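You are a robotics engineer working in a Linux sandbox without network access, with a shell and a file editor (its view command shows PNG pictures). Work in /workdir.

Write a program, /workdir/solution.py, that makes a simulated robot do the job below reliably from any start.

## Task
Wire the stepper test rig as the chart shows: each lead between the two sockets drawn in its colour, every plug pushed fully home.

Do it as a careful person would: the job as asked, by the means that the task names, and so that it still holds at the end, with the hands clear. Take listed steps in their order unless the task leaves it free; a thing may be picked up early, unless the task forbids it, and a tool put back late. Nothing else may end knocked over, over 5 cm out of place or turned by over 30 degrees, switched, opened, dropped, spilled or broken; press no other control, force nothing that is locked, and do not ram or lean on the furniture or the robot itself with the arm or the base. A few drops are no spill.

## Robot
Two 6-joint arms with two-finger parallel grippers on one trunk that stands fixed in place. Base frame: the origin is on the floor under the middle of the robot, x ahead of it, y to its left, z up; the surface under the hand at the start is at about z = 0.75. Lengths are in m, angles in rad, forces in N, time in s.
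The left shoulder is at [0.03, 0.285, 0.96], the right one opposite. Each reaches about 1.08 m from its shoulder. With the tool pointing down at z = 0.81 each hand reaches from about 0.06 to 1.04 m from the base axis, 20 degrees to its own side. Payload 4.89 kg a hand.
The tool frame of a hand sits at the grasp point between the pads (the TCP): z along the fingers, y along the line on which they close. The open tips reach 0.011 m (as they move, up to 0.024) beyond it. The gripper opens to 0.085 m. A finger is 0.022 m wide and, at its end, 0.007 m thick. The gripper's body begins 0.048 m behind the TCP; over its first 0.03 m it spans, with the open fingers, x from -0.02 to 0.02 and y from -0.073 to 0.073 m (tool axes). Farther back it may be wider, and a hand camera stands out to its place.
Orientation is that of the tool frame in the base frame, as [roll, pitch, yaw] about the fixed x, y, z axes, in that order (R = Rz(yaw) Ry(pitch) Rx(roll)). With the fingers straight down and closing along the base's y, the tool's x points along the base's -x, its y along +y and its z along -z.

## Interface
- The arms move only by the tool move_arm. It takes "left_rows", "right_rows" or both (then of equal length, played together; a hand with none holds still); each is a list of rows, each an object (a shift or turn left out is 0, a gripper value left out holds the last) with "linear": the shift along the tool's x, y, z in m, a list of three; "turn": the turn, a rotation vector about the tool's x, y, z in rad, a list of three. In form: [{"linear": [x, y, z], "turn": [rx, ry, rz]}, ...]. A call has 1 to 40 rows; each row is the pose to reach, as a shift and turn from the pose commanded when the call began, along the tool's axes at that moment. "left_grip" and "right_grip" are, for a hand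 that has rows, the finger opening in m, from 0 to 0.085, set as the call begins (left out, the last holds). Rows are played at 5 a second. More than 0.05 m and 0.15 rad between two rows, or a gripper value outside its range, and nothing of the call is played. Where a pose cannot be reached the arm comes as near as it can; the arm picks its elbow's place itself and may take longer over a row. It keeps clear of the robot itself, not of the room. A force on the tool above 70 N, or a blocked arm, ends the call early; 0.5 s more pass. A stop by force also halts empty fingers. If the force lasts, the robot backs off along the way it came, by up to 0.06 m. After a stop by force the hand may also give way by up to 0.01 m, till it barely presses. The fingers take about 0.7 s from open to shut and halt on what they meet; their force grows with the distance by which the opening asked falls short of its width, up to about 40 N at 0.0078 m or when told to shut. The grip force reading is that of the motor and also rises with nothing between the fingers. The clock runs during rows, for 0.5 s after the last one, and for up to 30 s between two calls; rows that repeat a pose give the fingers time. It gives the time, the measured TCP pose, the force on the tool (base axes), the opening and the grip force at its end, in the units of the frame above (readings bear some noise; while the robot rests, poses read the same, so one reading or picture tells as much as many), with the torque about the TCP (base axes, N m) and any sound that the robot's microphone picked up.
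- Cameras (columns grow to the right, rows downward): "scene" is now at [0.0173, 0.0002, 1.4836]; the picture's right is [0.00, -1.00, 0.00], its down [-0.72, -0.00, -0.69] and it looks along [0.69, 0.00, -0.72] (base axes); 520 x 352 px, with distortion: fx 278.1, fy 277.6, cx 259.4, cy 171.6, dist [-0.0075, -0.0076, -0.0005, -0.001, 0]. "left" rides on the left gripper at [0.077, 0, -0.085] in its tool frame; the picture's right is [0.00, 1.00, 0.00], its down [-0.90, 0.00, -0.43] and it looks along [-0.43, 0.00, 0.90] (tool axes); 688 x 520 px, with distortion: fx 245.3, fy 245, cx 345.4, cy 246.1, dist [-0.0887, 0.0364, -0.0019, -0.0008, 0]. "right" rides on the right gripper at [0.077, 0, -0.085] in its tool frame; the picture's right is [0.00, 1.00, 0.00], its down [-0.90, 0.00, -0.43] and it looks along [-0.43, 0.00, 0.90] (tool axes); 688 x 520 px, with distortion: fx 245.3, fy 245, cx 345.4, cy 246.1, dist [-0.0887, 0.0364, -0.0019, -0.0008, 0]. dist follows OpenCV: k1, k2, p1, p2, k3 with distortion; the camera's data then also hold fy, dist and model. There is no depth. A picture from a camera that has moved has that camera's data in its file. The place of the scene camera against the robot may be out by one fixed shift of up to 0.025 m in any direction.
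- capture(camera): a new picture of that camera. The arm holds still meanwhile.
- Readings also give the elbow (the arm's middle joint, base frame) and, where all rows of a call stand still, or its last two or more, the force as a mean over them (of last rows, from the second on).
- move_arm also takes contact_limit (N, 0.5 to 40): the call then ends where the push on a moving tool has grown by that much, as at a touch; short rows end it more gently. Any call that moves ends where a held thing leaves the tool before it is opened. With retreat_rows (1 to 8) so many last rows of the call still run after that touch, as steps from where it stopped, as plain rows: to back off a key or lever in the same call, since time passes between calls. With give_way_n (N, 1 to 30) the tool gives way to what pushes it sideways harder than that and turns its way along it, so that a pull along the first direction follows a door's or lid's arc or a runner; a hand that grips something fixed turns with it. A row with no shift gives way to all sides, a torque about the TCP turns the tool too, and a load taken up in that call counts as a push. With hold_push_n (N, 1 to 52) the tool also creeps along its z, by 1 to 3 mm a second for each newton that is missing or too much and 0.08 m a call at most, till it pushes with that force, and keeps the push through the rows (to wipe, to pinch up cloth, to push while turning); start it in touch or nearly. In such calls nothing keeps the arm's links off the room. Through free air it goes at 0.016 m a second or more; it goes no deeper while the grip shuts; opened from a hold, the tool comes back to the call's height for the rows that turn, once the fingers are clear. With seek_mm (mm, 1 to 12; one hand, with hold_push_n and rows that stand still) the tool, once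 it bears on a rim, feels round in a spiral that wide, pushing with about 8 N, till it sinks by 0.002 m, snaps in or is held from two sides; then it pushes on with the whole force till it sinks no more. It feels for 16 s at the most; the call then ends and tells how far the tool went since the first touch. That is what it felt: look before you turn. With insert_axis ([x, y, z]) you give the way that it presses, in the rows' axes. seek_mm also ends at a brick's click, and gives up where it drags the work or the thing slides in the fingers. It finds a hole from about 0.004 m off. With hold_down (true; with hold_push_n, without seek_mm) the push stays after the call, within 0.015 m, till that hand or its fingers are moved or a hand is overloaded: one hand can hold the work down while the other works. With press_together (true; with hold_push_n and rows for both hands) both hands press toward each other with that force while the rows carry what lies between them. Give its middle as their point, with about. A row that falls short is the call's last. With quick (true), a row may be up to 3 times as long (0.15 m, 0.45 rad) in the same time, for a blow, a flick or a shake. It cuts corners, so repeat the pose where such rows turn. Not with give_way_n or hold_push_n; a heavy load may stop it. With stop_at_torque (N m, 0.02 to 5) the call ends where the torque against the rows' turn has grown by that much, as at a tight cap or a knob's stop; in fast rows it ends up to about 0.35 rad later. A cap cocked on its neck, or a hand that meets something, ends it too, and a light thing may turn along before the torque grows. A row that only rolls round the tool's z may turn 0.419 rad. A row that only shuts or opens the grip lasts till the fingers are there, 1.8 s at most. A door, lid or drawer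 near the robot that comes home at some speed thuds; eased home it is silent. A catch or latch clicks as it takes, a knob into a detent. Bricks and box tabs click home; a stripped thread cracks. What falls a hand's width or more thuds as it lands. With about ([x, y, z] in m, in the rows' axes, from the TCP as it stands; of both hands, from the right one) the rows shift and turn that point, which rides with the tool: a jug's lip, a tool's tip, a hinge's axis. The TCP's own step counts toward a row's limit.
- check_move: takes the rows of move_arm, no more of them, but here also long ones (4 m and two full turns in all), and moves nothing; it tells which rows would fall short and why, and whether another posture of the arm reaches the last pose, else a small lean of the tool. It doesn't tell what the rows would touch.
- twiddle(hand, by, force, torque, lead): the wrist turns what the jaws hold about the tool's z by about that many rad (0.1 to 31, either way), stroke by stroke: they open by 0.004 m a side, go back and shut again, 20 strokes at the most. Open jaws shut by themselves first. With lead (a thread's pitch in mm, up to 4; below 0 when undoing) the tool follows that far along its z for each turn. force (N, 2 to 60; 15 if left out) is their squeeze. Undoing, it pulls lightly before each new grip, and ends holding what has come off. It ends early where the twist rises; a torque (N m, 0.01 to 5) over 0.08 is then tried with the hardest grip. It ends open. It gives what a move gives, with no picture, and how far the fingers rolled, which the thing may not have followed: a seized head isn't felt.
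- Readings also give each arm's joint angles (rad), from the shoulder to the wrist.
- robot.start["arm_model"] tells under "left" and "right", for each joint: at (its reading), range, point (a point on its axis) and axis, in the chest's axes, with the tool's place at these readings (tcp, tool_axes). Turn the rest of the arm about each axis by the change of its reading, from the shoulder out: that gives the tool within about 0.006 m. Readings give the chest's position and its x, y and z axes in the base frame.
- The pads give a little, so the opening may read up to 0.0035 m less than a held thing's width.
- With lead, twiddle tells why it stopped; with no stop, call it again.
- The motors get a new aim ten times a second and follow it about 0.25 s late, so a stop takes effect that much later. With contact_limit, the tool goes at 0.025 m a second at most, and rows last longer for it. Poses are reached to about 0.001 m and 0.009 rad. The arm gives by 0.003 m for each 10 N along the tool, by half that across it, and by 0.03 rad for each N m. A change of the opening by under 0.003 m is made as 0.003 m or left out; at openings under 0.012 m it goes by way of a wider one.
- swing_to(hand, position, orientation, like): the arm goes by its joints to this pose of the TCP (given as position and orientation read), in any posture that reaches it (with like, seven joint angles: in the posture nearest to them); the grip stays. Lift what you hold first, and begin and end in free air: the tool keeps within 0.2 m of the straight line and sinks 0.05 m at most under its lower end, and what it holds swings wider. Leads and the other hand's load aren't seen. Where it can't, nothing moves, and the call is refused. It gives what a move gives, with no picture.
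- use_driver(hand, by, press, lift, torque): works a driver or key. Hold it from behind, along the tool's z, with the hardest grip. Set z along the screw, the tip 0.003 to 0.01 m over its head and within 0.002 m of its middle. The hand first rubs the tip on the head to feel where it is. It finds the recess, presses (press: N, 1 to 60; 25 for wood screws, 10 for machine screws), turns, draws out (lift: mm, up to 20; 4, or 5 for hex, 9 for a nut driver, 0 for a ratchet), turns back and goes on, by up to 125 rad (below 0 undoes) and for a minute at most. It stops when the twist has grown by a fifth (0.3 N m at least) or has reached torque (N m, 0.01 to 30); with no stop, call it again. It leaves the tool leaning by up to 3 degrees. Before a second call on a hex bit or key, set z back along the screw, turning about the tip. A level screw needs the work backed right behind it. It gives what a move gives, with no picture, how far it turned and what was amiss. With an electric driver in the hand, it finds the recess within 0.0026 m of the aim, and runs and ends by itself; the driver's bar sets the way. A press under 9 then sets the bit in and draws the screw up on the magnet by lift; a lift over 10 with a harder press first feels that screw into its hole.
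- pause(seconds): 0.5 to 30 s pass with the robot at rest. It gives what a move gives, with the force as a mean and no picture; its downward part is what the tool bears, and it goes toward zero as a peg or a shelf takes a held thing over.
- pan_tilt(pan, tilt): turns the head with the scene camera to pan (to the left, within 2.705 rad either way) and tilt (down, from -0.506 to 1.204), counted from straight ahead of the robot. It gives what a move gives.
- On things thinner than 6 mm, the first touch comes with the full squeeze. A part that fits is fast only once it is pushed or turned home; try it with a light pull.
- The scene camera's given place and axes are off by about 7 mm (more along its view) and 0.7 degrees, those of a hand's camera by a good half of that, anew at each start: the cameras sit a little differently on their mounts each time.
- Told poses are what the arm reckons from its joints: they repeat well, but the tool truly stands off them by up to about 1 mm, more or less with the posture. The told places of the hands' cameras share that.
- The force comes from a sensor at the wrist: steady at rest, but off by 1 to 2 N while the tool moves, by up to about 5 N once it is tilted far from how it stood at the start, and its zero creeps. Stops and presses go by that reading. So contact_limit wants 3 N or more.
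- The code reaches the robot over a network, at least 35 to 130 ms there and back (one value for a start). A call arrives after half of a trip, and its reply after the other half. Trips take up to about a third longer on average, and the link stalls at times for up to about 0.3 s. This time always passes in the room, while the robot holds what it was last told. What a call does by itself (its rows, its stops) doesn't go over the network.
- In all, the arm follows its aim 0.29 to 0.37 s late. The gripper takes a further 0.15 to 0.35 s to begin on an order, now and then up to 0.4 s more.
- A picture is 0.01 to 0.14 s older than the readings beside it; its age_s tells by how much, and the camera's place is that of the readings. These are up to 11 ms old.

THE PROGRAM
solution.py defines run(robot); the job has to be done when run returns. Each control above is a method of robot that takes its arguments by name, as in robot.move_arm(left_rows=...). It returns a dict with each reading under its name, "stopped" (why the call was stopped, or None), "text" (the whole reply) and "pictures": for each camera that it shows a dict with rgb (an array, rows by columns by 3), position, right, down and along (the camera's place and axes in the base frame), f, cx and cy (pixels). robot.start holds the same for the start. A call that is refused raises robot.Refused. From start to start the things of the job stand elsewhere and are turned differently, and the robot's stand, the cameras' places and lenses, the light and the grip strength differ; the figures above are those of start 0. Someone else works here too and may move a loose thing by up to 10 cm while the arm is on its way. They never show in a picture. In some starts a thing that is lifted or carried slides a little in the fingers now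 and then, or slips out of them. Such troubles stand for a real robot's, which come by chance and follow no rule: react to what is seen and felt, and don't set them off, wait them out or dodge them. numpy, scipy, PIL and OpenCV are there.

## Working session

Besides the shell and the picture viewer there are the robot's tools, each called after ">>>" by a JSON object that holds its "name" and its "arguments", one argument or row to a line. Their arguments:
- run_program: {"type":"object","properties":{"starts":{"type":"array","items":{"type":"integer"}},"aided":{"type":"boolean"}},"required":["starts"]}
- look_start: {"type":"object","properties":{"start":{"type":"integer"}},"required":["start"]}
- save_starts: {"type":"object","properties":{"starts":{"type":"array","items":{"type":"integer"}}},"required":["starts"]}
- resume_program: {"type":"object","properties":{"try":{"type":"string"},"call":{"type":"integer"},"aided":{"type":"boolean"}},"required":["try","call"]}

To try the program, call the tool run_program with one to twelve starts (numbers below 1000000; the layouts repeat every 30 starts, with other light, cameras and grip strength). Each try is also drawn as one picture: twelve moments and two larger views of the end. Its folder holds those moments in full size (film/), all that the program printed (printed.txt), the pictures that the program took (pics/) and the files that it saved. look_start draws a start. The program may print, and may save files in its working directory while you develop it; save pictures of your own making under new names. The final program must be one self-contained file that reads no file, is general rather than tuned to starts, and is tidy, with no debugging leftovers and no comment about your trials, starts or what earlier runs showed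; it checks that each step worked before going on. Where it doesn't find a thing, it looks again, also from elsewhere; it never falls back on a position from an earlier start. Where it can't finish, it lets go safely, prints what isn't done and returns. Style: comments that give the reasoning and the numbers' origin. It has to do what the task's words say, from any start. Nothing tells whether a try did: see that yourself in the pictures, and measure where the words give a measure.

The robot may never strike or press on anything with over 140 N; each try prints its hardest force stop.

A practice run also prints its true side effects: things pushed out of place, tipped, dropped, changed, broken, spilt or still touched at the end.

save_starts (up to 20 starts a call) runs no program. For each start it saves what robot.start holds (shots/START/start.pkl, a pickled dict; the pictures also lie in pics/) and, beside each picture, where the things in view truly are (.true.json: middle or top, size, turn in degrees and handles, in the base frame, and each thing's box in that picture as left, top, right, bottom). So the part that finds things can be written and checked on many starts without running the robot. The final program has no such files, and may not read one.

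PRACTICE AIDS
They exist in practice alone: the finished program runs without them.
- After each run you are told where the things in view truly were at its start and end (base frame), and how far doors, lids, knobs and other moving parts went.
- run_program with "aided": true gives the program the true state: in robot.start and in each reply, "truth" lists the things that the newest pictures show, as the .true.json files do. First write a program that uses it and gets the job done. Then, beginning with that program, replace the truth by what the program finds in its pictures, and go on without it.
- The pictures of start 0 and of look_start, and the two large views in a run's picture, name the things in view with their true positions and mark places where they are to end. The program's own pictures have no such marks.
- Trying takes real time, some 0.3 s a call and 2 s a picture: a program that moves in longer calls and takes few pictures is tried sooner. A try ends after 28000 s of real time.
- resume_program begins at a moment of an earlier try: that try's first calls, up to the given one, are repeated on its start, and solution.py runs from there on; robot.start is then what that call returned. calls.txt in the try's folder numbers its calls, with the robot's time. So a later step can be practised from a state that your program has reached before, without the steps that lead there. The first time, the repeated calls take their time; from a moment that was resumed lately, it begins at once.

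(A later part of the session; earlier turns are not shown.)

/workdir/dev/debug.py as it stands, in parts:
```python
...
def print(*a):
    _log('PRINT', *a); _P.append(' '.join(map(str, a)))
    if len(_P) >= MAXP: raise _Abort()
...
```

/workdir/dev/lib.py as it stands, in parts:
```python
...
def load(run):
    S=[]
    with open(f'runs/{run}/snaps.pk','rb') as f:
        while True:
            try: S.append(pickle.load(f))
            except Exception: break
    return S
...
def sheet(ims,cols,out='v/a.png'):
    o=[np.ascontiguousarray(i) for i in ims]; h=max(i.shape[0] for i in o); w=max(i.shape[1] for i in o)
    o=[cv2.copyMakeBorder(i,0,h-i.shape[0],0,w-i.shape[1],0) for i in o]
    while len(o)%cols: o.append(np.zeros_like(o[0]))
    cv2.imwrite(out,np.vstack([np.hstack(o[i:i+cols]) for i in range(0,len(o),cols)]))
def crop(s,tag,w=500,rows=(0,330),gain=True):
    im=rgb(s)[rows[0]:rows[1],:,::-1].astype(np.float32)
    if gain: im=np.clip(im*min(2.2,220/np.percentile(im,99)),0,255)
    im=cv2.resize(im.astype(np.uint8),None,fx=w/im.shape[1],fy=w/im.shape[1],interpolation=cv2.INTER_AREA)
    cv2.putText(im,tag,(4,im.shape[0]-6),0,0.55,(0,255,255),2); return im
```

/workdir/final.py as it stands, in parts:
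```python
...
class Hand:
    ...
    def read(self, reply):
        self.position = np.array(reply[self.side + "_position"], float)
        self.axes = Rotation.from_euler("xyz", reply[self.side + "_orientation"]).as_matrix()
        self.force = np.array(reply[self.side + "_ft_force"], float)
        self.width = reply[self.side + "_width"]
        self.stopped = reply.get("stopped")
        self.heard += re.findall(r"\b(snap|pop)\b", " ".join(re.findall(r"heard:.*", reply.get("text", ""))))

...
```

```bash
cd /workdir; cat > dev/ins.py <<'EOF'
import re,sys
LEFT=[286, 248, 170.5, 132.5, 65, 29, -7, -43, -79, -115,-175, -211, -247, -283]
for run in sys.argv[1:]:
    L=open(f'runs/{run}/log.txt').read().split('\n'); o=[]
    for i,l in enumerate(L):
        if 'PLUG_IN' in l:
            s=int(re.search(r'PLUG_IN \((\d+)',l)[1]); h=[x for x in L[max(i-8,0):i] if ' hold [' in x][-1]
            hb,ha=map(float,h.split('hold [')[-1].strip(']').split()); f=''; end=None
            for m in L[i+2:i+30]:
                if "'right_gri': 0.026" in m or 'PRINT' in m: break
                if 'hold_push' in m: f+='S'
                if "'right_gri': 0.0}" in m: f+='R'
                k=re.search(r"'contact_l': (\d+)",m)
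                if k and int(k[1])>12: f+='p'
                g=re.search(r'u(\S+) d(\S+) z(\S+) F',m)
                if g: end=list(map(float,g.groups()))
                if 'snap' in m: f+='!'
            if end: o.append(f"s{s}{f}:{end[0]-LEFT[s]:.1f},{end[1]-hb-14.5:.1f},{end[2]-ha-800:.1f}")
    print(run[9:],*o)
EOF
python3 dev/ins.py 009_start{0,1,3,4,5,6}; grep -H PRINT runs/009_*/log.txt | sed 's/runs.009_start//; s/.log.txt//' | cut -c1-90; python3 - <<'EOF'
exec(open('dev/lib.py').read())
ims=[]
for r in (0,1,3,4,5,6):
    S=load(f'009_start{r}'); ims.append(crop(S[-1],f"{r}#{len(S)-1}",600,(0,330)))
sheet(ims,3)
EOF
```

```text
0 s1p!:0.2,0.6,0.4 s2p!:0.7,-0.8,0.1 s13p!:1.4,0.4,0.2 s9p!:1.3,0.7,-0.4 s11p!:1.2,-0.0,-0.2 s8p!:1.4,0.3,0.0 s0p!:0.3,0.0,-0.5 s5pRp!:1.2,-2.8,0.8 s3p!:0.8,1.3,-0.1 s4p!:1.9,-1.3,-0.3 s10p!:1.3,1.6,-0.1 s6p!:1.2,0.5,0.8 s7p!:1.7,0.7,0.1 s12p!:1.2,-1.4,0.1
1 s1p!:0.5,1.6,0.1 s2p!:0.8,0.3,-0.3
3 s1SRp!:-1.8,0.3,-0.2
4 s1SRp!:-2.6,0.2,0.5 s2pRp!:-2.5,1.9,0.7 s13p!:-2.2,-0.4,0.4 s9p!:-2.3,-1.9,-0.1 s11p!:-2.5,-0.5,-0.1
5 s1SRp!:-1.4,1.7,0.3 s2p!:-1.2,1.9,-0.2 s13p!:-1.0,1.4,-0.1 s9pRp!:-1.3,-1.4,0.6 s11p!:-1.2,1.2,0.1 s8p!:-1.2,-1.4,0.1 s5p!:-1.3,1.8,-0.4 s0SRp!:-1.8,-2.6,-0.4
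6 s1SRp!:-1.7,0.2,-0.1 s2p!:-1.6,3.4,-0.2 s13SRp!:-1.5,-0.2,-0.1 s9p!:-1.0,0.4,-0.7 s11p!:-1.6,1.4,0.0 s8p!:-1.2,0.9,-0.1 s0p!:-1.8,0.2,-0.2 s5p!:-1.2,3.0,0.4 s3p!:-1.6,1.8,0.0 s4p!:-1.1,4.3,0.2 s10p!:-1.2,1.3,-0.2 s6p!:-1.5,2.2,-0.6 s7p!:-1.1,1.3,0.0 s12p!:-0.9,3.8,0.0
0:c377 t610 PRINT home: 14
1:c98 t155 PRINT white lead: the hand did not arrive (out of reach)
1:c110 t173 PRINT white lead: the hand did not arrive (out of reach)
1:c133 t207 PRINT white lead: the hand did not arrive (out of reach)
1:c145 t227 PRINT white lead: the hand did not arrive (out of reach)
3:c85 t140 PRINT red lead: the plug lies too near the rig
3:c91 t147 PRINT red lead: the plug lies too near the rig
3:c97 t153 PRINT red lead: the plug lies too near the rig
3:c103 t159 PRINT red lead: the plug lies too near the rig
4:c191 t311 PRINT yellow lead: the plug lies too near the rig
4:c197 t317 PRINT yellow lead: the plug lies too near the rig
4:c203 t324 PRINT yellow lead: the plug lies too near the rig
4:c209 t330 PRINT yellow lead: the plug lies too near the rig
5:c246 t421 PRINT orange lead: there is no room for the fingers
5:c252 t430 PRINT orange lead: there is no room for the fingers
5:c258 t438 PRINT orange lead: there is no room for the fingers
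5:c264 t447 PRINT orange lead: there is no room for the fingers
6:c443 t707 PRINT home: 14
```

View /workdir/v/a.png

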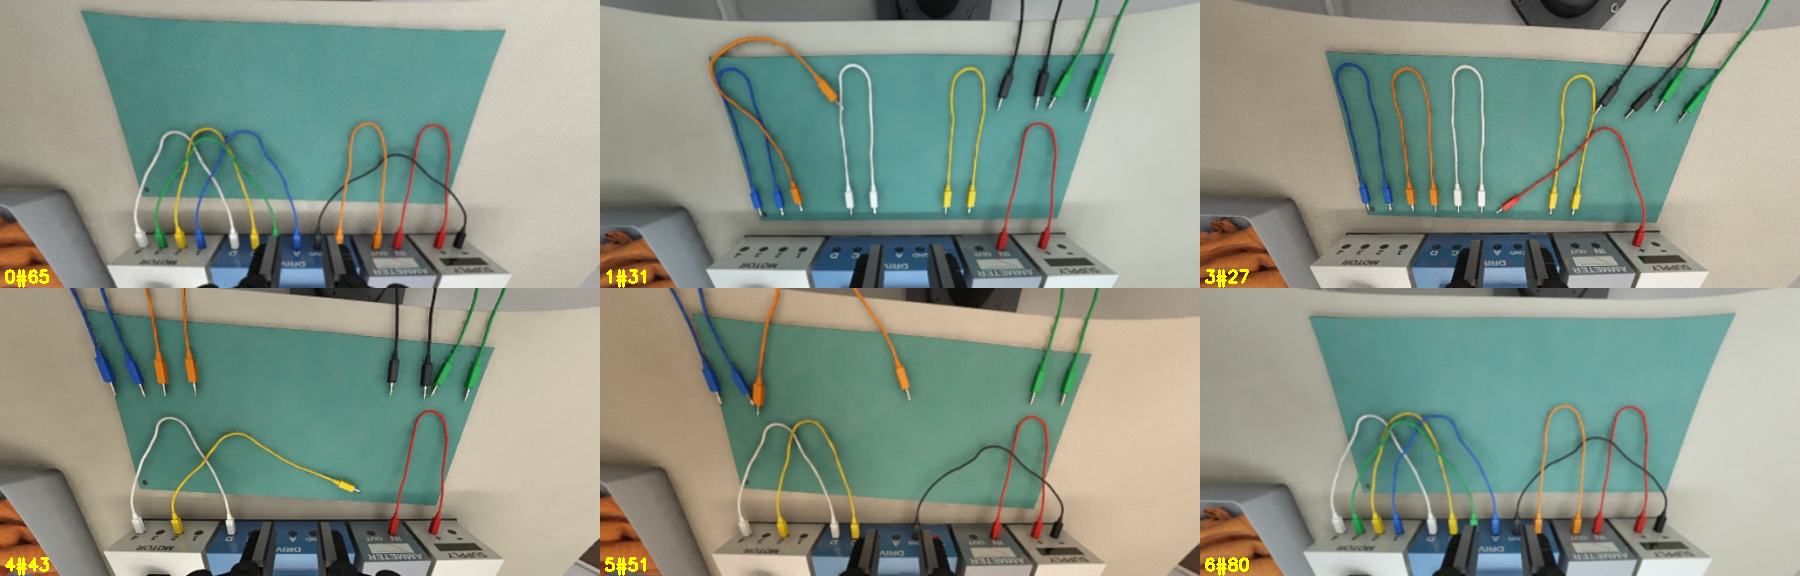

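```bash
cd /workdir && cat src/p0_head.py src/p1_view.py src/p2_rig.py
```

```text
"""Wire the stepper test rig as its chart shows.

One hand does the whole job. It reads the chart, then measures the row of sockets from several
directions, which also calibrates its camera. A plugged lead hangs over the front of the mat,
so leads that it would cover are first drawn back, and a lead that lies far from its sockets
is walked there along the back of the mat, one plug at a time. Each plug is pushed in until
it snaps, and at the end every socket is inspected.
"""
import re
from collections import namedtuple
from itertools import product

import cv2
import numpy as np
from scipy.ndimage import map_coordinates
from scipy.optimize import least_squares, linear_sum_assignment, minimize
from scipy.spatial.transform import Rotation

# Sizes of the equipment in m, measured in calibrated hand-camera pictures and by touch.
TABLE_Z = 0.750
MAT_Z = TABLE_Z + 0.006
MAT_SIZE = np.array([0.25, 0.56])
SOCKET_Z = TABLE_Z + 0.050
SOCKET_RADIUS = 0.0072
BOX_TOP_Z = TABLE_Z + 0.125
RIG_HALF_LENGTH = 0.33
SOCKET_NAMES = ("SUPPLY -", "SUPPLY +", "AMMETER IN", "AMMETER OUT", "DRIVER V+", "DRIVER GND",
                "DRIVER A", "DRIVER B", "DRIVER C", "DRIVER D",
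                "MOTOR 1", "MOTOR 2", "MOTOR 3", "MOTOR 4")
# How far each of these lies to the left of the row's middle.
SOCKET_LEFT = np.array([286, 248, 170.5, 132.5, 65, 29, -7, -43, -79, -115,
                        -175, -211, -247, -283]) / 1000
# A plug is a square body with a pin in front and a conical sleeve behind. Its place is the
# middle of the body.
BODY_HALF, BODY_HALF_WIDTH, PIN, SLEEVE = 0.0145, 0.006, 0.018, 0.012
TIP = BODY_HALF + PIN

# The hand camera's place in the tool frame, and how far it looks in toward the fingers.
CAMERA, CAMERA_TILT = np.array([0.077, 0.0, -0.085]), np.radians(25.5)
# The hand leans back so that its body stays clear of the rig's boxes when a plug goes home.
TILT = np.radians(15)
# Leaning so, the fingertips clear the mat by 1.5 mm with the TCP this far above a plug's axis.
# Holding the plug 7 mm behind its middle leaves 5 mm between the fingers and the panel.
GRASP_ABOVE, GRASP_BEHIND = 0.0212, 0.007
# 7 mm of play on each side of a plug, and as much to a plug in the next socket.
OPENING, NARROW_OPENING = 0.026, 0.019
# Corners of the fingers, knuckles, gripper body and camera, in the tool frame.
HAND_OUTLINE = np.array([(x, side * y, z) for side in (-1, 1) for xs, y, z in (
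    ((-0.012, 0.012), 0.022, 0.024), ((-0.015, 0.015), 0.040, -0.015), ((-0.020, 0.020), 0.073, -0.048),
    ((-0.040, 0.040), 0.073, -0.080), ((0.050, 0.105), 0.030, -0.060)) for x in xs])
# The arm gives by 1 mm for each 2.7 N of push on a plug.
STIFFNESS = 2700.0
# A plugged lead hangs out to 0.22 m from the panel, so waiting plugs are laid down behind that.
BACK_ROW = 0.255
# The cord is 0.36 m long. With its bends, plugs SPAN apart do not yet drag one another, and
# at STRIDE they hardly turn one another. A plug swung round at ARC lifts the cord off the mat.
SPAN, STRIDE, ARC = 0.325, 0.22, 0.20

# The chart's inks as red, green and blue fractions of the paper round them.
CHART_INKS = {"black": (0.33, 0.32, 0.31), "red": (0.83, 0.36, 0.33), "orange": (0.94, 0.69, 0.39),
              "yellow": (0.96, 0.88, 0.38), "green": (0.35, 0.73, 0.46), "blue": (0.35, 0.52, 0.81),
              "white": (0.99, 0.99, 0.99)}
# Mean and spread of log(red / green) and log(blue / green), less the mat's own values in the
# same picture, which cancels the light's colour. Black and white are told apart by brightness.
HUES = {"red": (1.40, -0.04, 0.28, 0.14), "orange": (0.92, -1.10, 0.13, 0.35),
        "yellow": (0.50, -1.00, 0.10, 0.35), "green": (-0.66, -0.48, 0.20, 0.12),
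        "blue": (-0.28, 0.65, 0.18, 0.16), "grey": (0.41, 0.03, 0.13, 0.10),
        "mat": (0.0, 0.0, 0.13, 0.10)}


# ---------------------------------------------------------------- geometry and pictures

UP = np.array([0.0, 0.0, 1.0])


def heading(yaw):
    return np.array([np.cos(yaw), np.sin(yaw), 0.0])


def leftward(yaw):
    return heading(yaw + np.pi / 2)


def wrapped(angle):
    return (angle + np.pi) % (2 * np.pi) - np.pi


def tool_axes(yaw, tilt):
    """Fingers down, their tips swung by tilt toward the heading yaw; the camera trails behind."""
    return Rotation.from_euler("yz", [-tilt, yaw]).as_matrix() @ np.diag([-1.0, 1.0, -1.0])


def camera_pose(target, yaw, tilt, distance, rise):
    """A hand pose that shows target from this distance, by the angle rise above the camera's
    axis and so clear of the fingers."""
    axes, sight = tool_axes(yaw, tilt), CAMERA_TILT - rise
    return target - axes @ (CAMERA + distance * np.array([-np.sin(sight), 0, np.cos(sight)])), axes


def disc(radius):
    size = 2 * int(radius) + 1
    return cv2.getStructuringElement(cv2.MORPH_ELLIPSE, (size, size))


class View:
    """A picture and the camera that took it. mount is the correction to the camera's told
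    pose: a shift and a rotation vector in the camera's own axes."""

    def __init__(self, picture, mount=(0, 0, 0, 0, 0, 0)):
        self.rgb = np.asarray(picture["rgb"], np.float32)
        self.dist = np.array(picture.get("dist", np.zeros(5)), float)
        self.matrix = np.array([[picture["f"], 0, picture["cx"]],
                                [0, picture.get("fy", picture["f"]), picture["cy"]], [0, 0, 1.0]])
        self.told = (np.array(picture["position"], float),
                     np.column_stack([picture["right"], picture["down"], picture["along"]]))
        self.set_mount(mount)

    def set_mount(self, mount):
        position, axes = self.told
        self.position = position + axes @ np.asarray(mount[:3], float)
        self.axes = axes @ Rotation.from_rotvec(mount[3:6]).as_matrix()

    def project(self, points):
        """Pixels of base-frame points, in an array of any shape. Far outside the field of view
        the lens model folds back, so such points are sent off the picture."""
        local = (np.asarray(points, float) - self.position) @ self.axes
        depth = np.maximum(local[..., 2], 1e-6)
        x, y = local[..., 0] / depth, local[..., 1] / depth
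        r2 = np.minimum(x * x + y * y, 9.0)
        k1, k2, p1, p2, k3 = self.dist
        gain = 1 + r2 * (k1 + r2 * (k2 + r2 * k3))
        bent = np.stack([x * gain + 2 * p1 * x * y + p2 * (r2 + 2 * x * x),
                         y * gain + 2 * p2 * x * y + p1 * (r2 + 2 * y * y)], -1)
        pixels = bent * np.diag(self.matrix)[:2] + self.matrix[:2, 2]
        return np.where((r2 < 4.5)[..., None], pixels, -1000.0)

    def fingertip_row(self):
        """In a hand camera's picture, the gripper shows only below this row."""
        reach = np.array([0.011, 0.0, 0.026]) - CAMERA
        rise = np.arctan2(-reach[0], reach[2]) - CAMERA_TILT
        return int(self.matrix[1, 2] + self.matrix[1, 1] * np.tan(rise)) - 7

    def rays(self, pixels):
        flat = cv2.undistortPointsIter(np.asarray(pixels, float).reshape(-1, 1, 2), self.matrix,
                                       self.dist, None, None, (3, 30, 1e-6)).reshape(-1, 2)
        return np.column_stack([flat, np.ones(len(flat))]) @ self.axes.T

    def on_plane(self, pixels, point, normal=UP):
        rays = self.rays(pixels)
        return self.position + rays * ((point - self.position) @ normal / (rays @ normal))[:, None]

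    def sample(self, image, points, outside=0.0):
        """Values of an image of this view's size at a 2-D array of base-frame points."""
        pixels = self.project(points).astype(np.float32)
        return cv2.remap(image, pixels[..., 0], pixels[..., 1], cv2.INTER_LINEAR,
                         borderMode=cv2.BORDER_CONSTANT, borderValue=(outside,) * 4)


def grid(centre, row_axis, column_axis, half_rows, half_columns, step):
    """A 2-D array of points on a plane, with centre in its middle."""
    rows, columns = (np.arange(-round(half / step), round(half / step) + 1) * step
                     for half in (half_rows, half_columns))
    return centre + rows[:, None, None] * row_axis + columns[None, :, None] * column_axis


# ---------------------------------------------------------------- sockets and chart

def find_row(view, ink, radius, span):
    """Pixels of 14 round marks spaced like the sockets, and their mean contrast.

    ink is an image that is high on the marks, radius their size and span the least and
    greatest length of the row, in pixels. Any two strong blobs are tried as marks near the
    two ends, under a range of foreshortenings. The hand camera hangs upside down, so the
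    rig's left end is on the picture's right.
    """
    ink = cv2.undistort(ink, view.matrix, view.dist)
    blob = cv2.GaussianBlur(ink, (0, 0), 0.45 * radius) - cv2.GaussianBlur(ink, (0, 0), 1.2 * radius)
    # The weaker of the two curvatures tells a dot from a line or an edge.
    soft = cv2.GaussianBlur(ink, (0, 0), 0.7 * radius)
    xx, yy, xy = (cv2.Sobel(soft, cv2.CV_32F, *order) for order in ((2, 0), (0, 2), (1, 1)))
    roundness = (-(xx + yy) / 2 - np.hypot((xx - yy) / 2, xy)) * radius ** 2 / 4
    response = np.sqrt(np.clip(np.minimum(roundness, 2 * blob), 0, None))
    v, u = np.nonzero((response == cv2.dilate(response, disc(radius))) & (response > 0))
    peaks = np.column_stack([u, v])[np.argsort(-response[v, u])[:200]].astype(float)
    first, last = (peaks[i.ravel()] for i in np.indices((len(peaks),) * 2))
    run = first - last
    level = (run[:, 0] > 0.6 * span[0]) & (run[:, 0] < span[1]) & (abs(run[:, 1]) < 0.3 * run[:, 0])
    first, run = first[level], run[level]
    best, marks = 0.0, None
    for (i, j), keystone in product(((0, 13), (1, 12), (2, 11), (3, 10)), np.arange(-0.3, 0.31, 0.02)):
        share = SOCKET_LEFT / np.ptp(SOCKET_LEFT)
        share = share / (1 + keystone * share)
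        tried = first[:, None] - run[:, None] * ((share - share[i]) / (share[j] - share[i]))[:, None]
        score = map_coordinates(response, [tried[..., 1], tried[..., 0]], order=1).mean(1)
        length = tried[:, 0, 0] - tried[:, -1, 0]
        score[(length < span[0]) | (length > span[1])] = 0
        if len(score) and score.max() > best:
            best, marks = score.max(), tried[score.argmax()]
    if marks is None:
        return None, 0.0
    rays = np.column_stack([marks, np.ones(len(marks))]) @ np.linalg.inv(view.matrix).T
    return view.project(view.position + rays @ view.axes.T), best


class Rig:
    """The row of sockets: its middle, and the heading along which plugs go in."""

    def __init__(self, middle, yaw):
        self.middle, self.yaw = np.array(middle, float), yaw
        self.inward, self.left = heading(yaw), leftward(yaw)
        self.sockets = self.middle + SOCKET_LEFT[:, None] * self.left

    def before(self, points):
        """How far points lie in front of the panel."""
        return (self.middle - points) @ self.inward

    def aside(self, points):
        """How far points lie to the left of the row's middle."""
        return (points - self.middle) @ self.left

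    def at(self, aside, before, height):
        return np.r_[(self.middle + aside * self.left - before * self.inward)[:2], height]


def socket_ink(view):
    """Black and red socket rings are both darker in green and blue than any of the panels."""
    return -np.log(view.rgb[..., 1] + view.rgb[..., 2] + 30)


def measure_socket(view, ink, rig, index, reach):
    """Pixel of a socket's centre within reach of where it is expected, or None."""
    step, half = 0.0005, 0.0095
    radius = np.linalg.norm(grid(np.zeros(3), UP, rig.left, half, half, step), axis=2)
    ring = np.clip((SOCKET_RADIUS - radius) / 0.0015 + 0.5, 0, 1).astype(np.float32)
    # The metal bush in the middle glints, and the labels begin just outside: leave both out.
    used = ((radius > 0.004) & (radius <= half)).astype(np.float32)
    points = grid(rig.sockets[index], UP, rig.left, half + reach, half + reach, step)
    patch = view.sample(ink, points, np.nan)
    if np.isnan(patch).any():
        return None
    match = np.nan_to_num(cv2.matchTemplate(patch - patch.mean(), ring, cv2.TM_CCOEFF_NORMED, mask=used))
    peak = np.array(np.unravel_index(match.argmax(), match.shape))
    if match.max() < 0.72 or peak.min() == 0 or peak.max() == len(match) - 1:
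        return None
    near = match[peak[0] - 1:peak[0] + 2, peak[1] - 1:peak[1] + 2]
    fraction = [(a - c) / (2 * (a - 2 * b + c)) for a, b, c in (near[:, 1], near[1])]
    up, left = (peak + fraction - len(match) // 2) * step
    return view.project(rig.sockets[index] + up * UP + left * rig.left)


def spot_rig(view):
    """The rig's rough pose from one view of its front, or None."""
    marks, _ = find_row(view, socket_ink(view), 6.0, (350, 760))
    if marks is None:
        return None
    points = view.on_plane(marks, SOCKET_Z * UP)
    along, middle = np.polyfit(SOCKET_LEFT, points, 1)
    if abs(np.linalg.norm(along) - 1) > 0.1:
        return None
    return Rig(middle, np.arctan2(-along[0], along[1]))


def calibrate(views, rig):
    """Fit the rig's pose and the hand camera's mount to the sockets as seen from several
    directions. Returns both, or None if too few sockets agree."""
    inks = [socket_ink(view) for view in views]
    state = np.r_[np.zeros(6), rig.middle, rig.yaw]

    def misfit(state):
        sockets, errors = Rig(state[6:9], state[9]).sockets, []
        for view, found in zip(views, seen):
            view.set_mount(state[:6])
            errors += [view.project(sockets[index]) - pixel for index, pixel in found]
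        # Weak priors: the mount is out by about 4 mm and 0.007 rad, the row's height is known.
        priors = np.r_[state[:3] / 0.004, state[3:6] / 0.007, (state[8] - SOCKET_Z) / 0.002]
        return np.r_[np.ravel(errors), priors]

    for reach in (0.012, 0.006, 0.003):
        rig, seen = Rig(state[6:9], state[9]), []
        for view, ink in zip(views, inks):
            view.set_mount(state[:6])
            # Sockets seen at a grazing angle or behind the fingers would only mislead.
            rays = rig.sockets - view.position
            plain = (rays @ rig.inward > 0.4 * np.linalg.norm(rays, axis=1)) \
                & (view.project(rig.sockets)[:, 1] < view.fingertip_row() + 10)
            found = [(i, measure_socket(view, ink, rig, i, reach)) for i in np.nonzero(plain)[0]]
            seen.append([(i, pixel) for i, pixel in found if pixel is not None])
        if sum(len(found) >= 4 for found in seen) < 3:
            return None
        state = least_squares(misfit, state, loss="soft_l1", f_scale=0.7, x_scale=0.01).x
    errors = np.linalg.norm(misfit(state)[:-7].reshape(-1, 2), axis=1)
    if np.median(errors) > 1.0 or len({i for found in seen for i, _ in found}) < 12:
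        return None
    return Rig(state[6:9], state[9]), state[:6]


def read_chart(view):
    """{colour: (left socket, right socket)} from the chart's row of coloured dots, or None.

    The chart draws the sockets in the order and spacing that they have on the rig.
    """
    soft = cv2.GaussianBlur(view.rgb, (0, 0), 0.7)
    paper = cv2.blur(cv2.morphologyEx(soft, cv2.MORPH_CLOSE, disc(12)), (15, 15))
    tint = soft / np.maximum(paper, 1)
    marks, _ = find_row(view, 1 - tint.min(2), 3.5, (170, 420))
    if marks is None:
        return None
    dots = np.array([cv2.getRectSubPix(tint, (3, 3), tuple(mark)).mean((0, 1)) for mark in marks])
    names = 2 * list(CHART_INKS)
    cost = np.linalg.norm(dots[:, None] - np.array([CHART_INKS[name] for name in names]), axis=2)
    sockets, chosen = linear_sum_assignment(cost ** 2)
    # Every dot must look most like the colour that it was given, and fairly like it.
    if (cost[sockets, chosen] > np.minimum(cost.min(1) + 1e-6, 0.35)).any():
        return None
    return {name: tuple(int(i) for i in sockets if names[chosen[i]] == name) for name in CHART_INKS}
```

```bash
cd /workdir && cat src/p3_plugs.py src/p4_hand.py
```

```text
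# ---------------------------------------------------------------- mat and plugs

Plug = namedtuple("Plug", "middle yaw score")


def mat_pixels(rgb):
    """The mat's teal: much less red than green, and nearly as much blue."""
    red, green, blue = (cv2.GaussianBlur(rgb, (0, 0), 1.0) + 4).transpose(2, 0, 1)
    return (green > 1.22 * red) & (blue > 1.08 * red) & (blue < 1.03 * green) & (blue > 0.78 * green)


class Mat:
    """The mat that the leads lie on. Its yaw is the heading across it, away from the robot."""

    def __init__(self, middle, yaw):
        self.middle, self.yaw = np.r_[middle, MAT_Z], yaw
        self.axes = np.array([heading(yaw), leftward(yaw)])

    def offset(self, points):
        """How far points lie ahead of the mat's middle and to the left of it."""
        return (points - self.middle) @ self.axes.T

    def resting(self, point):
        """The middle of a plug that lies at this place, on the mat or on the table beside it."""
        on_mat = np.all(abs(self.offset(point)) < MAT_SIZE / 2 + 0.003)
        return np.r_[point[:2], (MAT_Z if on_mat else TABLE_Z) + BODY_HALF_WIDTH]


def find_mat(view, tolerance):
    """The mat from a picture that shows all of it, or None."""
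    mask = cv2.morphologyEx(mat_pixels(view.rgb).astype(np.uint8), cv2.MORPH_OPEN, disc(1))
    outlines, _ = cv2.findContours(cv2.morphologyEx(mask, cv2.MORPH_CLOSE, disc(4)),
                                   cv2.RETR_EXTERNAL, cv2.CHAIN_APPROX_NONE)
    for outline in sorted(outlines, key=cv2.contourArea, reverse=True)[:4]:
        middle, size, turn = cv2.minAreaRect(view.on_plane(outline, MAT_Z * UP)[:, :2].astype(np.float32))
        if np.all(abs(np.sort(size) - MAT_SIZE) < tolerance):
            turn += 90 * (size[0] > size[1])
            return Mat(middle, np.radians((turn + 90) % 180 - 90))
    return None


def log_colour(rgb):
    logs = np.log(rgb + 8)
    return np.stack([logs[..., 0] - logs[..., 1], logs[..., 2] - logs[..., 1], logs.mean(-1)], -1)


def ramp(values, zero, one):
    return np.clip((values - zero) / (one - zero), 0, 1)


def plug_parts(middle, yaw):
    """Corner points of a level plug's convex parts: body, sleeve, and the cord's stiff start."""
    axes = np.array([heading(yaw), leftward(yaw), UP])
    # The body's edges are rounded off by about 1 mm.
    wide, narrow = BODY_HALF_WIDTH, BODY_HALF_WIDTH - 0.001
    square = np.array([(a * s, b * t) for a, b in ((wide, narrow), (narrow, wide))
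                       for s in (-1, 1) for t in (-1, 1)])
    circle = np.array([(np.cos(a), np.sin(a)) for a in np.arange(8) * np.pi / 4])
    rear, tail = -BODY_HALF, -BODY_HALF - SLEEVE
    parts = (((BODY_HALF, square), (rear, square)),
             ((rear, 0.0043 * circle), (tail, 0.0025 * circle)),
             ((tail, 0.002 * circle), (tail - 0.006, 0.002 * circle)))
    return [middle + np.vstack([np.column_stack([np.full(8, x), ring]) for x, ring in part]) @ axes
            for part in parts]


class Plan:
    """A picture redrawn on a level plane and sorted into the colours of the leads.

    Rows run away from the rig and columns to its right. The gripper is left out.
    """

    def __init__(self, view, rig, mat, middle, half_depth, half_width, step):
        self.view, self.mat, self.middle, self.step = view, mat, mat.resting(middle), step
        self.axes = np.array([-rig.left, -rig.inward])
        self.points = grid(self.middle, self.axes[1], self.axes[0], half_depth, half_width, step)
        soft = cv2.GaussianBlur(view.rgb, (0, 0), 0.7)
        teal = mat_pixels(view.rgb)
        reference = log_colour(np.median(soft[teal] if teal.sum() > 500 else soft.reshape(-1, 3), 0))
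        soft[view.fingertip_row():] = np.nan
        rgb = view.sample(soft, self.points, np.nan)
        self.seen = ~np.isnan(rgb[..., 0]) & (rig.before(self.points) > 0.012)
        red, blue, level = (log_colour(np.nan_to_num(rgb)) - reference).astype(np.float32).transpose(2, 0, 1)
        fit = {name: np.exp(-2 * np.hypot((red - a) / da, (blue - b) / db)) for name, (a, b, da, db) in HUES.items()}
        total = sum(fit.values()) + 1e-5
        self.share = {name: value / total * self.seen for name, value in fit.items()}
        self.split_grey(self.share.pop("grey"), self.share.pop("mat"), red, level)

    def split_grey(self, grey, teal, red, level):
        """Sort grey into black, white and table; level is the log of the brightness."""
        def local(weights, size):
            blurred = [cv2.GaussianBlur(image, (0, 0), size / self.step) for image in (weights * level, weights)]
            return blurred[0] / (blurred[1] + 1e-3)

        # On the mat, anything grey is a lead. Glare makes black as bright as the mat and shade
        # makes white as dark, so the two are told apart by the mean over a plug's width.
        ground = local(teal, 0.012)
        bright = ramp(local(grey, 0.0025) - ground, 0.12, 0.25)
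        # A blurred black edge is dark and slightly grey, unlike a shadow, which stays teal.
        edge = teal * ramp(level - ground, -0.05, -0.3) * ramp(red, 0.04, 0.14)
        # On the grey table, a lead has to stand out as something narrower than 24 mm.
        eye = self.view.position
        below = eye + (self.points - eye) * (MAT_Z - eye[2]) / (self.middle[2] - eye[2])
        outside = (abs(self.mat.offset(below)) - MAT_SIZE / 2).max(-1)
        table, wide = self.seen & (outside > 0.004), disc(0.012 / self.step)
        rise = level - cv2.morphologyEx(np.where(table, level, np.float32(9)), cv2.MORPH_OPEN, wide)
        fall = cv2.morphologyEx(np.where(table, level, np.float32(-9)), cv2.MORPH_CLOSE, wide) - level
        on_mat = outside < -0.004
        self.share["white"] = grey * np.where(on_mat, bright, ramp(rise, 0.05, 0.15))
        self.share["black"] = np.where(on_mat, grey * (1 - bright) + edge,
                                       grey * np.where(table, ramp(fall, 0.25, 0.5), ramp(level - ground, 0, -0.2)))

    def pixels(self, points):
        """Where points at any height show in the plan."""
        eye = self.view.position
        flat = eye + (points - eye) * ((self.middle[2] - eye[2]) / (points[..., 2] - eye[2]))[..., None]
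        return (flat - self.middle) @ self.axes.T / self.step + (np.array(self.seen.shape[::-1]) - 1) / 2

    def silhouette(self, parts):
        mask = np.zeros(self.seen.shape, np.uint8)
        for part in parts:
            cv2.fillConvexPoly(mask, cv2.convexHull(np.round(self.pixels(part) * 16).astype(np.int32)), 1, shift=4)
        return mask > 0

    def agreement(self, share, middle, yaw):
        """How well a plug at this pose explains a colour: 1 if its outline is filled and the
        3 mm round it are empty. Summed over strips across the plug, so that it varies smoothly."""
        axes = np.array([heading(yaw), leftward(yaw)])[:, :2] @ self.axes[:, :2].T
        hulls = [cv2.convexHull((self.pixels(part) @ axes.T).astype(np.float32))[:, 0]
                 for part in plug_parts(middle, yaw)]
        start, end = hulls[2][:, 0].min(), hulls[0][:, 0].max()
        rim = 0.003 / self.step
        along = np.r_[np.linspace(start, end, 48)[1:] - (end - start) / 94, end + rim * np.array([1, 3, 5]) / 6]
        low, high = np.full(50, np.inf), np.full(50, -np.inf)
        for hull in hulls:
            a, b = hull, np.roll(hull, -1, 0)
            t = (along[:, None] - a[:, 0]) / (b[:, 0] - a[:, 0] + 1e-9)
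            across = np.where((t >= 0) & (t <= 1), a[:, 1] + t * (b[:, 1] - a[:, 1]), np.nan)
            low, high = np.fmin(low, np.fmin.reduce(across, 1)), np.fmax(high, np.fmax.reduce(across, 1))
        low[47:], high[47:] = low[44], high[44]
        inside = low[:, None] + (high - low)[:, None] * (np.arange(10) + 0.5) / 10
        beside = np.hstack([low[:, None] - rim * np.array([1, 3, 5]) / 6, high[:, None] + rim * np.array([1, 3, 5]) / 6])
        across = np.hstack([inside, beside])
        pixels = np.stack([np.broadcast_to(along[:, None], across.shape), across], -1) @ axes
        values = map_coordinates(share, [pixels[..., 1], pixels[..., 0]], order=1)
        area = np.hstack([np.repeat((high - low)[:, None] / 10, 10, 1), np.full((50, 6), rim / 3)])
        own = np.zeros(area.shape, bool)
        own[:47, :10] = True
        return ((values * area)[own].sum() - (values * area)[~own].sum()) / area[own].sum()

    def values(self, image, points):
        pixels = self.pixels(points)
        return map_coordinates(image.astype(np.float32), [pixels[..., 1], pixels[..., 0]], order=1)

    def fit(self, share, middle, yaw):
        """The plug pose near this one that best explains a colour."""
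        def pose(change):
            return middle + np.r_[change[:2] / 1000, 0], yaw + change[2] / 20

        result = minimize(lambda change: -self.agreement(share, *pose(change)), np.zeros(3),
                          method="Nelder-Mead", options={"initial_simplex": 2 * np.eye(4, 3) - 0.5,
                                                         "xatol": 0.1, "fatol": 0.002, "maxfev": 120})
        middle, yaw = pose(result.x)
        # Farther out than the pin reaches, only the cord can cross a short arc behind the plug.
        arc = middle - (TIP + 0.008) * np.array([heading(yaw + turn) for turn in np.linspace(-0.4, 0.4, 21)])
        return Plug(middle, wrapped(yaw), -result.fun - 0.15 * (1 - self.values(share, arc).max()))

    def plugs(self, name, count):
        """Up to count loose plugs of this colour that are wholly in view, the plainest first."""
        share, found = self.share[name].copy(), []
        offsets = grid(np.zeros(3), self.axes[1], self.axes[0], 0.018, 0.018, self.step)
        turns = np.arange(12) * np.pi / 12
        bodies = [(abs(offsets @ heading(turn)) < BODY_HALF) & (abs(offsets @ leftward(turn)) < BODY_HALF_WIDTH)
                  for turn in turns]
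        for _ in range(count + 2):
            filled = np.array([cv2.filter2D(share, -1, (body / body.sum()).astype(np.float32),
                                            borderType=cv2.BORDER_CONSTANT) for body in bodies])
            turn, row, column = np.unravel_index(filled.argmax(), filled.shape)
            if filled.max() < 0.5:
                break
            start = self.points[row, column]
            start = self.view.on_plane(self.view.project(start), self.mat.resting(start))[0]
            # The sleeve and the cord tell which end is the back.
            plug = max((self.fit(share, start, turns[turn] + half) for half in (0, np.pi)),
                       key=lambda plug: plug.score)
            around = grid(plug.middle, heading(plug.yaw), leftward(plug.yaw), 0.028, 0.008, 0.004)
            if plug.score > 0.45 and self.values(self.seen, around).min() > 0.5:
                found.append(plug)
            covered = self.silhouette(plug_parts(plug.middle, plug.yaw)[:2]).astype(np.uint8)
            share[cv2.dilate(covered, disc(0.0015 / self.step)) > 0] = 0
        return sorted(found, key=lambda plug: -plug.score)[:count]

    def foreign(self, name):
        """Where other leads than this one show. Its own rim and shadow are left out."""
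        own = cv2.dilate((self.share[name] > 0.5).astype(np.uint8), disc(0.004 / self.step))
        return (sum(share for other, share in self.share.items() if other != name) > 0.6) & (own == 0)

    def clutter(self, plug):
        """Where any lead shows, apart from this plug itself."""
        own = cv2.dilate(self.silhouette(plug_parts(plug.middle, plug.yaw)).astype(np.uint8), disc(0.003 / self.step))
        return (sum(self.share.values()) > 0.6) & (own == 0)

    def finger_room(self, clutter, middle, yaw, half_width, opening):
        """Whether both fingers can come down beside something of this half width, and close."""
        inner, outer = half_width + 0.002, opening / 2 + 0.009
        zones = [grid(middle + side * (inner + outer) / 2 * leftward(yaw), heading(yaw), leftward(yaw),
                      0.013, (outer - inner) / 2, 0.001) for side in (-1, 1)]
        return max(self.values(clutter, zone).mean() for zone in zones) < 0.05


# ---------------------------------------------------------------- the hand

class Trouble(Exception):
    """A step did not work. The hand is freed, and the job goes on from a fresh look."""


class Hand:
    """One arm, steered by poses in the base frame. A pose is (TCP position, tool axes)."""

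    def __init__(self, robot, side):
        self.robot, self.side, self.mount = robot, side, np.zeros(6)
        self.heard = []
        self.read(robot.start)

    def read(self, reply):
        self.position = np.array(reply[self.side + "_position"], float)
        self.axes = Rotation.from_euler("xyz", reply[self.side + "_orientation"]).as_matrix()
        self.force = np.array(reply[self.side + "_ft_force"], float)
        self.width = reply[self.side + "_width"]
        self.stopped = reply.get("stopped")
        self.heard += re.findall(r"\b(snap|pop)\b", " ".join(re.findall(r"heard:.*", reply.get("text", ""))))

    def play(self, rows, grip=None, **options):
        if grip is not None:
            options[self.side + "_grip"] = grip
        self.read(self.robot.move_arm(**{self.side + "_rows": rows}, **options))

    def move(self, *poses, step=0.045, **options):
        """Go through the poses in straight lines, by step m a row at most. False if stopped."""
        path, (start, start_axes) = [], (self.position, self.axes)
        for end, end_axes in poses:
            turn = Rotation.from_matrix(start_axes.T @ end_axes).as_rotvec()
            # A row may turn by 0.15 rad for its 0.05 m; turns are slowed in that proportion.
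            count = int(max(np.linalg.norm(end - start), np.linalg.norm(turn) / 3) / step) + 1
            path += [(start + part * (end - start), start_axes @ Rotation.from_rotvec(part * turn).as_matrix())
                     for part in np.arange(1, count + 1) / count]
            start, start_axes = end, end_axes
        for first in range(0, len(path), 40):
            self.play([{"linear": ((position - self.position) @ self.axes).tolist(),
                        "turn": Rotation.from_matrix(self.axes.T @ axes).as_rotvec().tolist()}
                       for position, axes in path[first:first + 40]], **options)
            if self.stopped:
                return False
        return True

    def travel(self, *poses, **options):
        """A move through free air, which has to arrive."""
        if not self.move(*poses, **options) or np.linalg.norm(self.position - poses[-1][0]) > 0.015:
            raise Trouble(f"the hand did not arrive ({self.stopped or 'out of reach'})")

    def shifted(self, shift):
        return self.position + shift, self.axes

    def grip(self, width):
        self.play([{"linear": [0.0, 0.0, 0.0]}], grip=width)

    def look(self, pose=None, **options):
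        if pose is not None:
            self.travel(pose, **options)
        return View(self.robot.capture(camera=self.side)["pictures"][self.side], self.mount)
```

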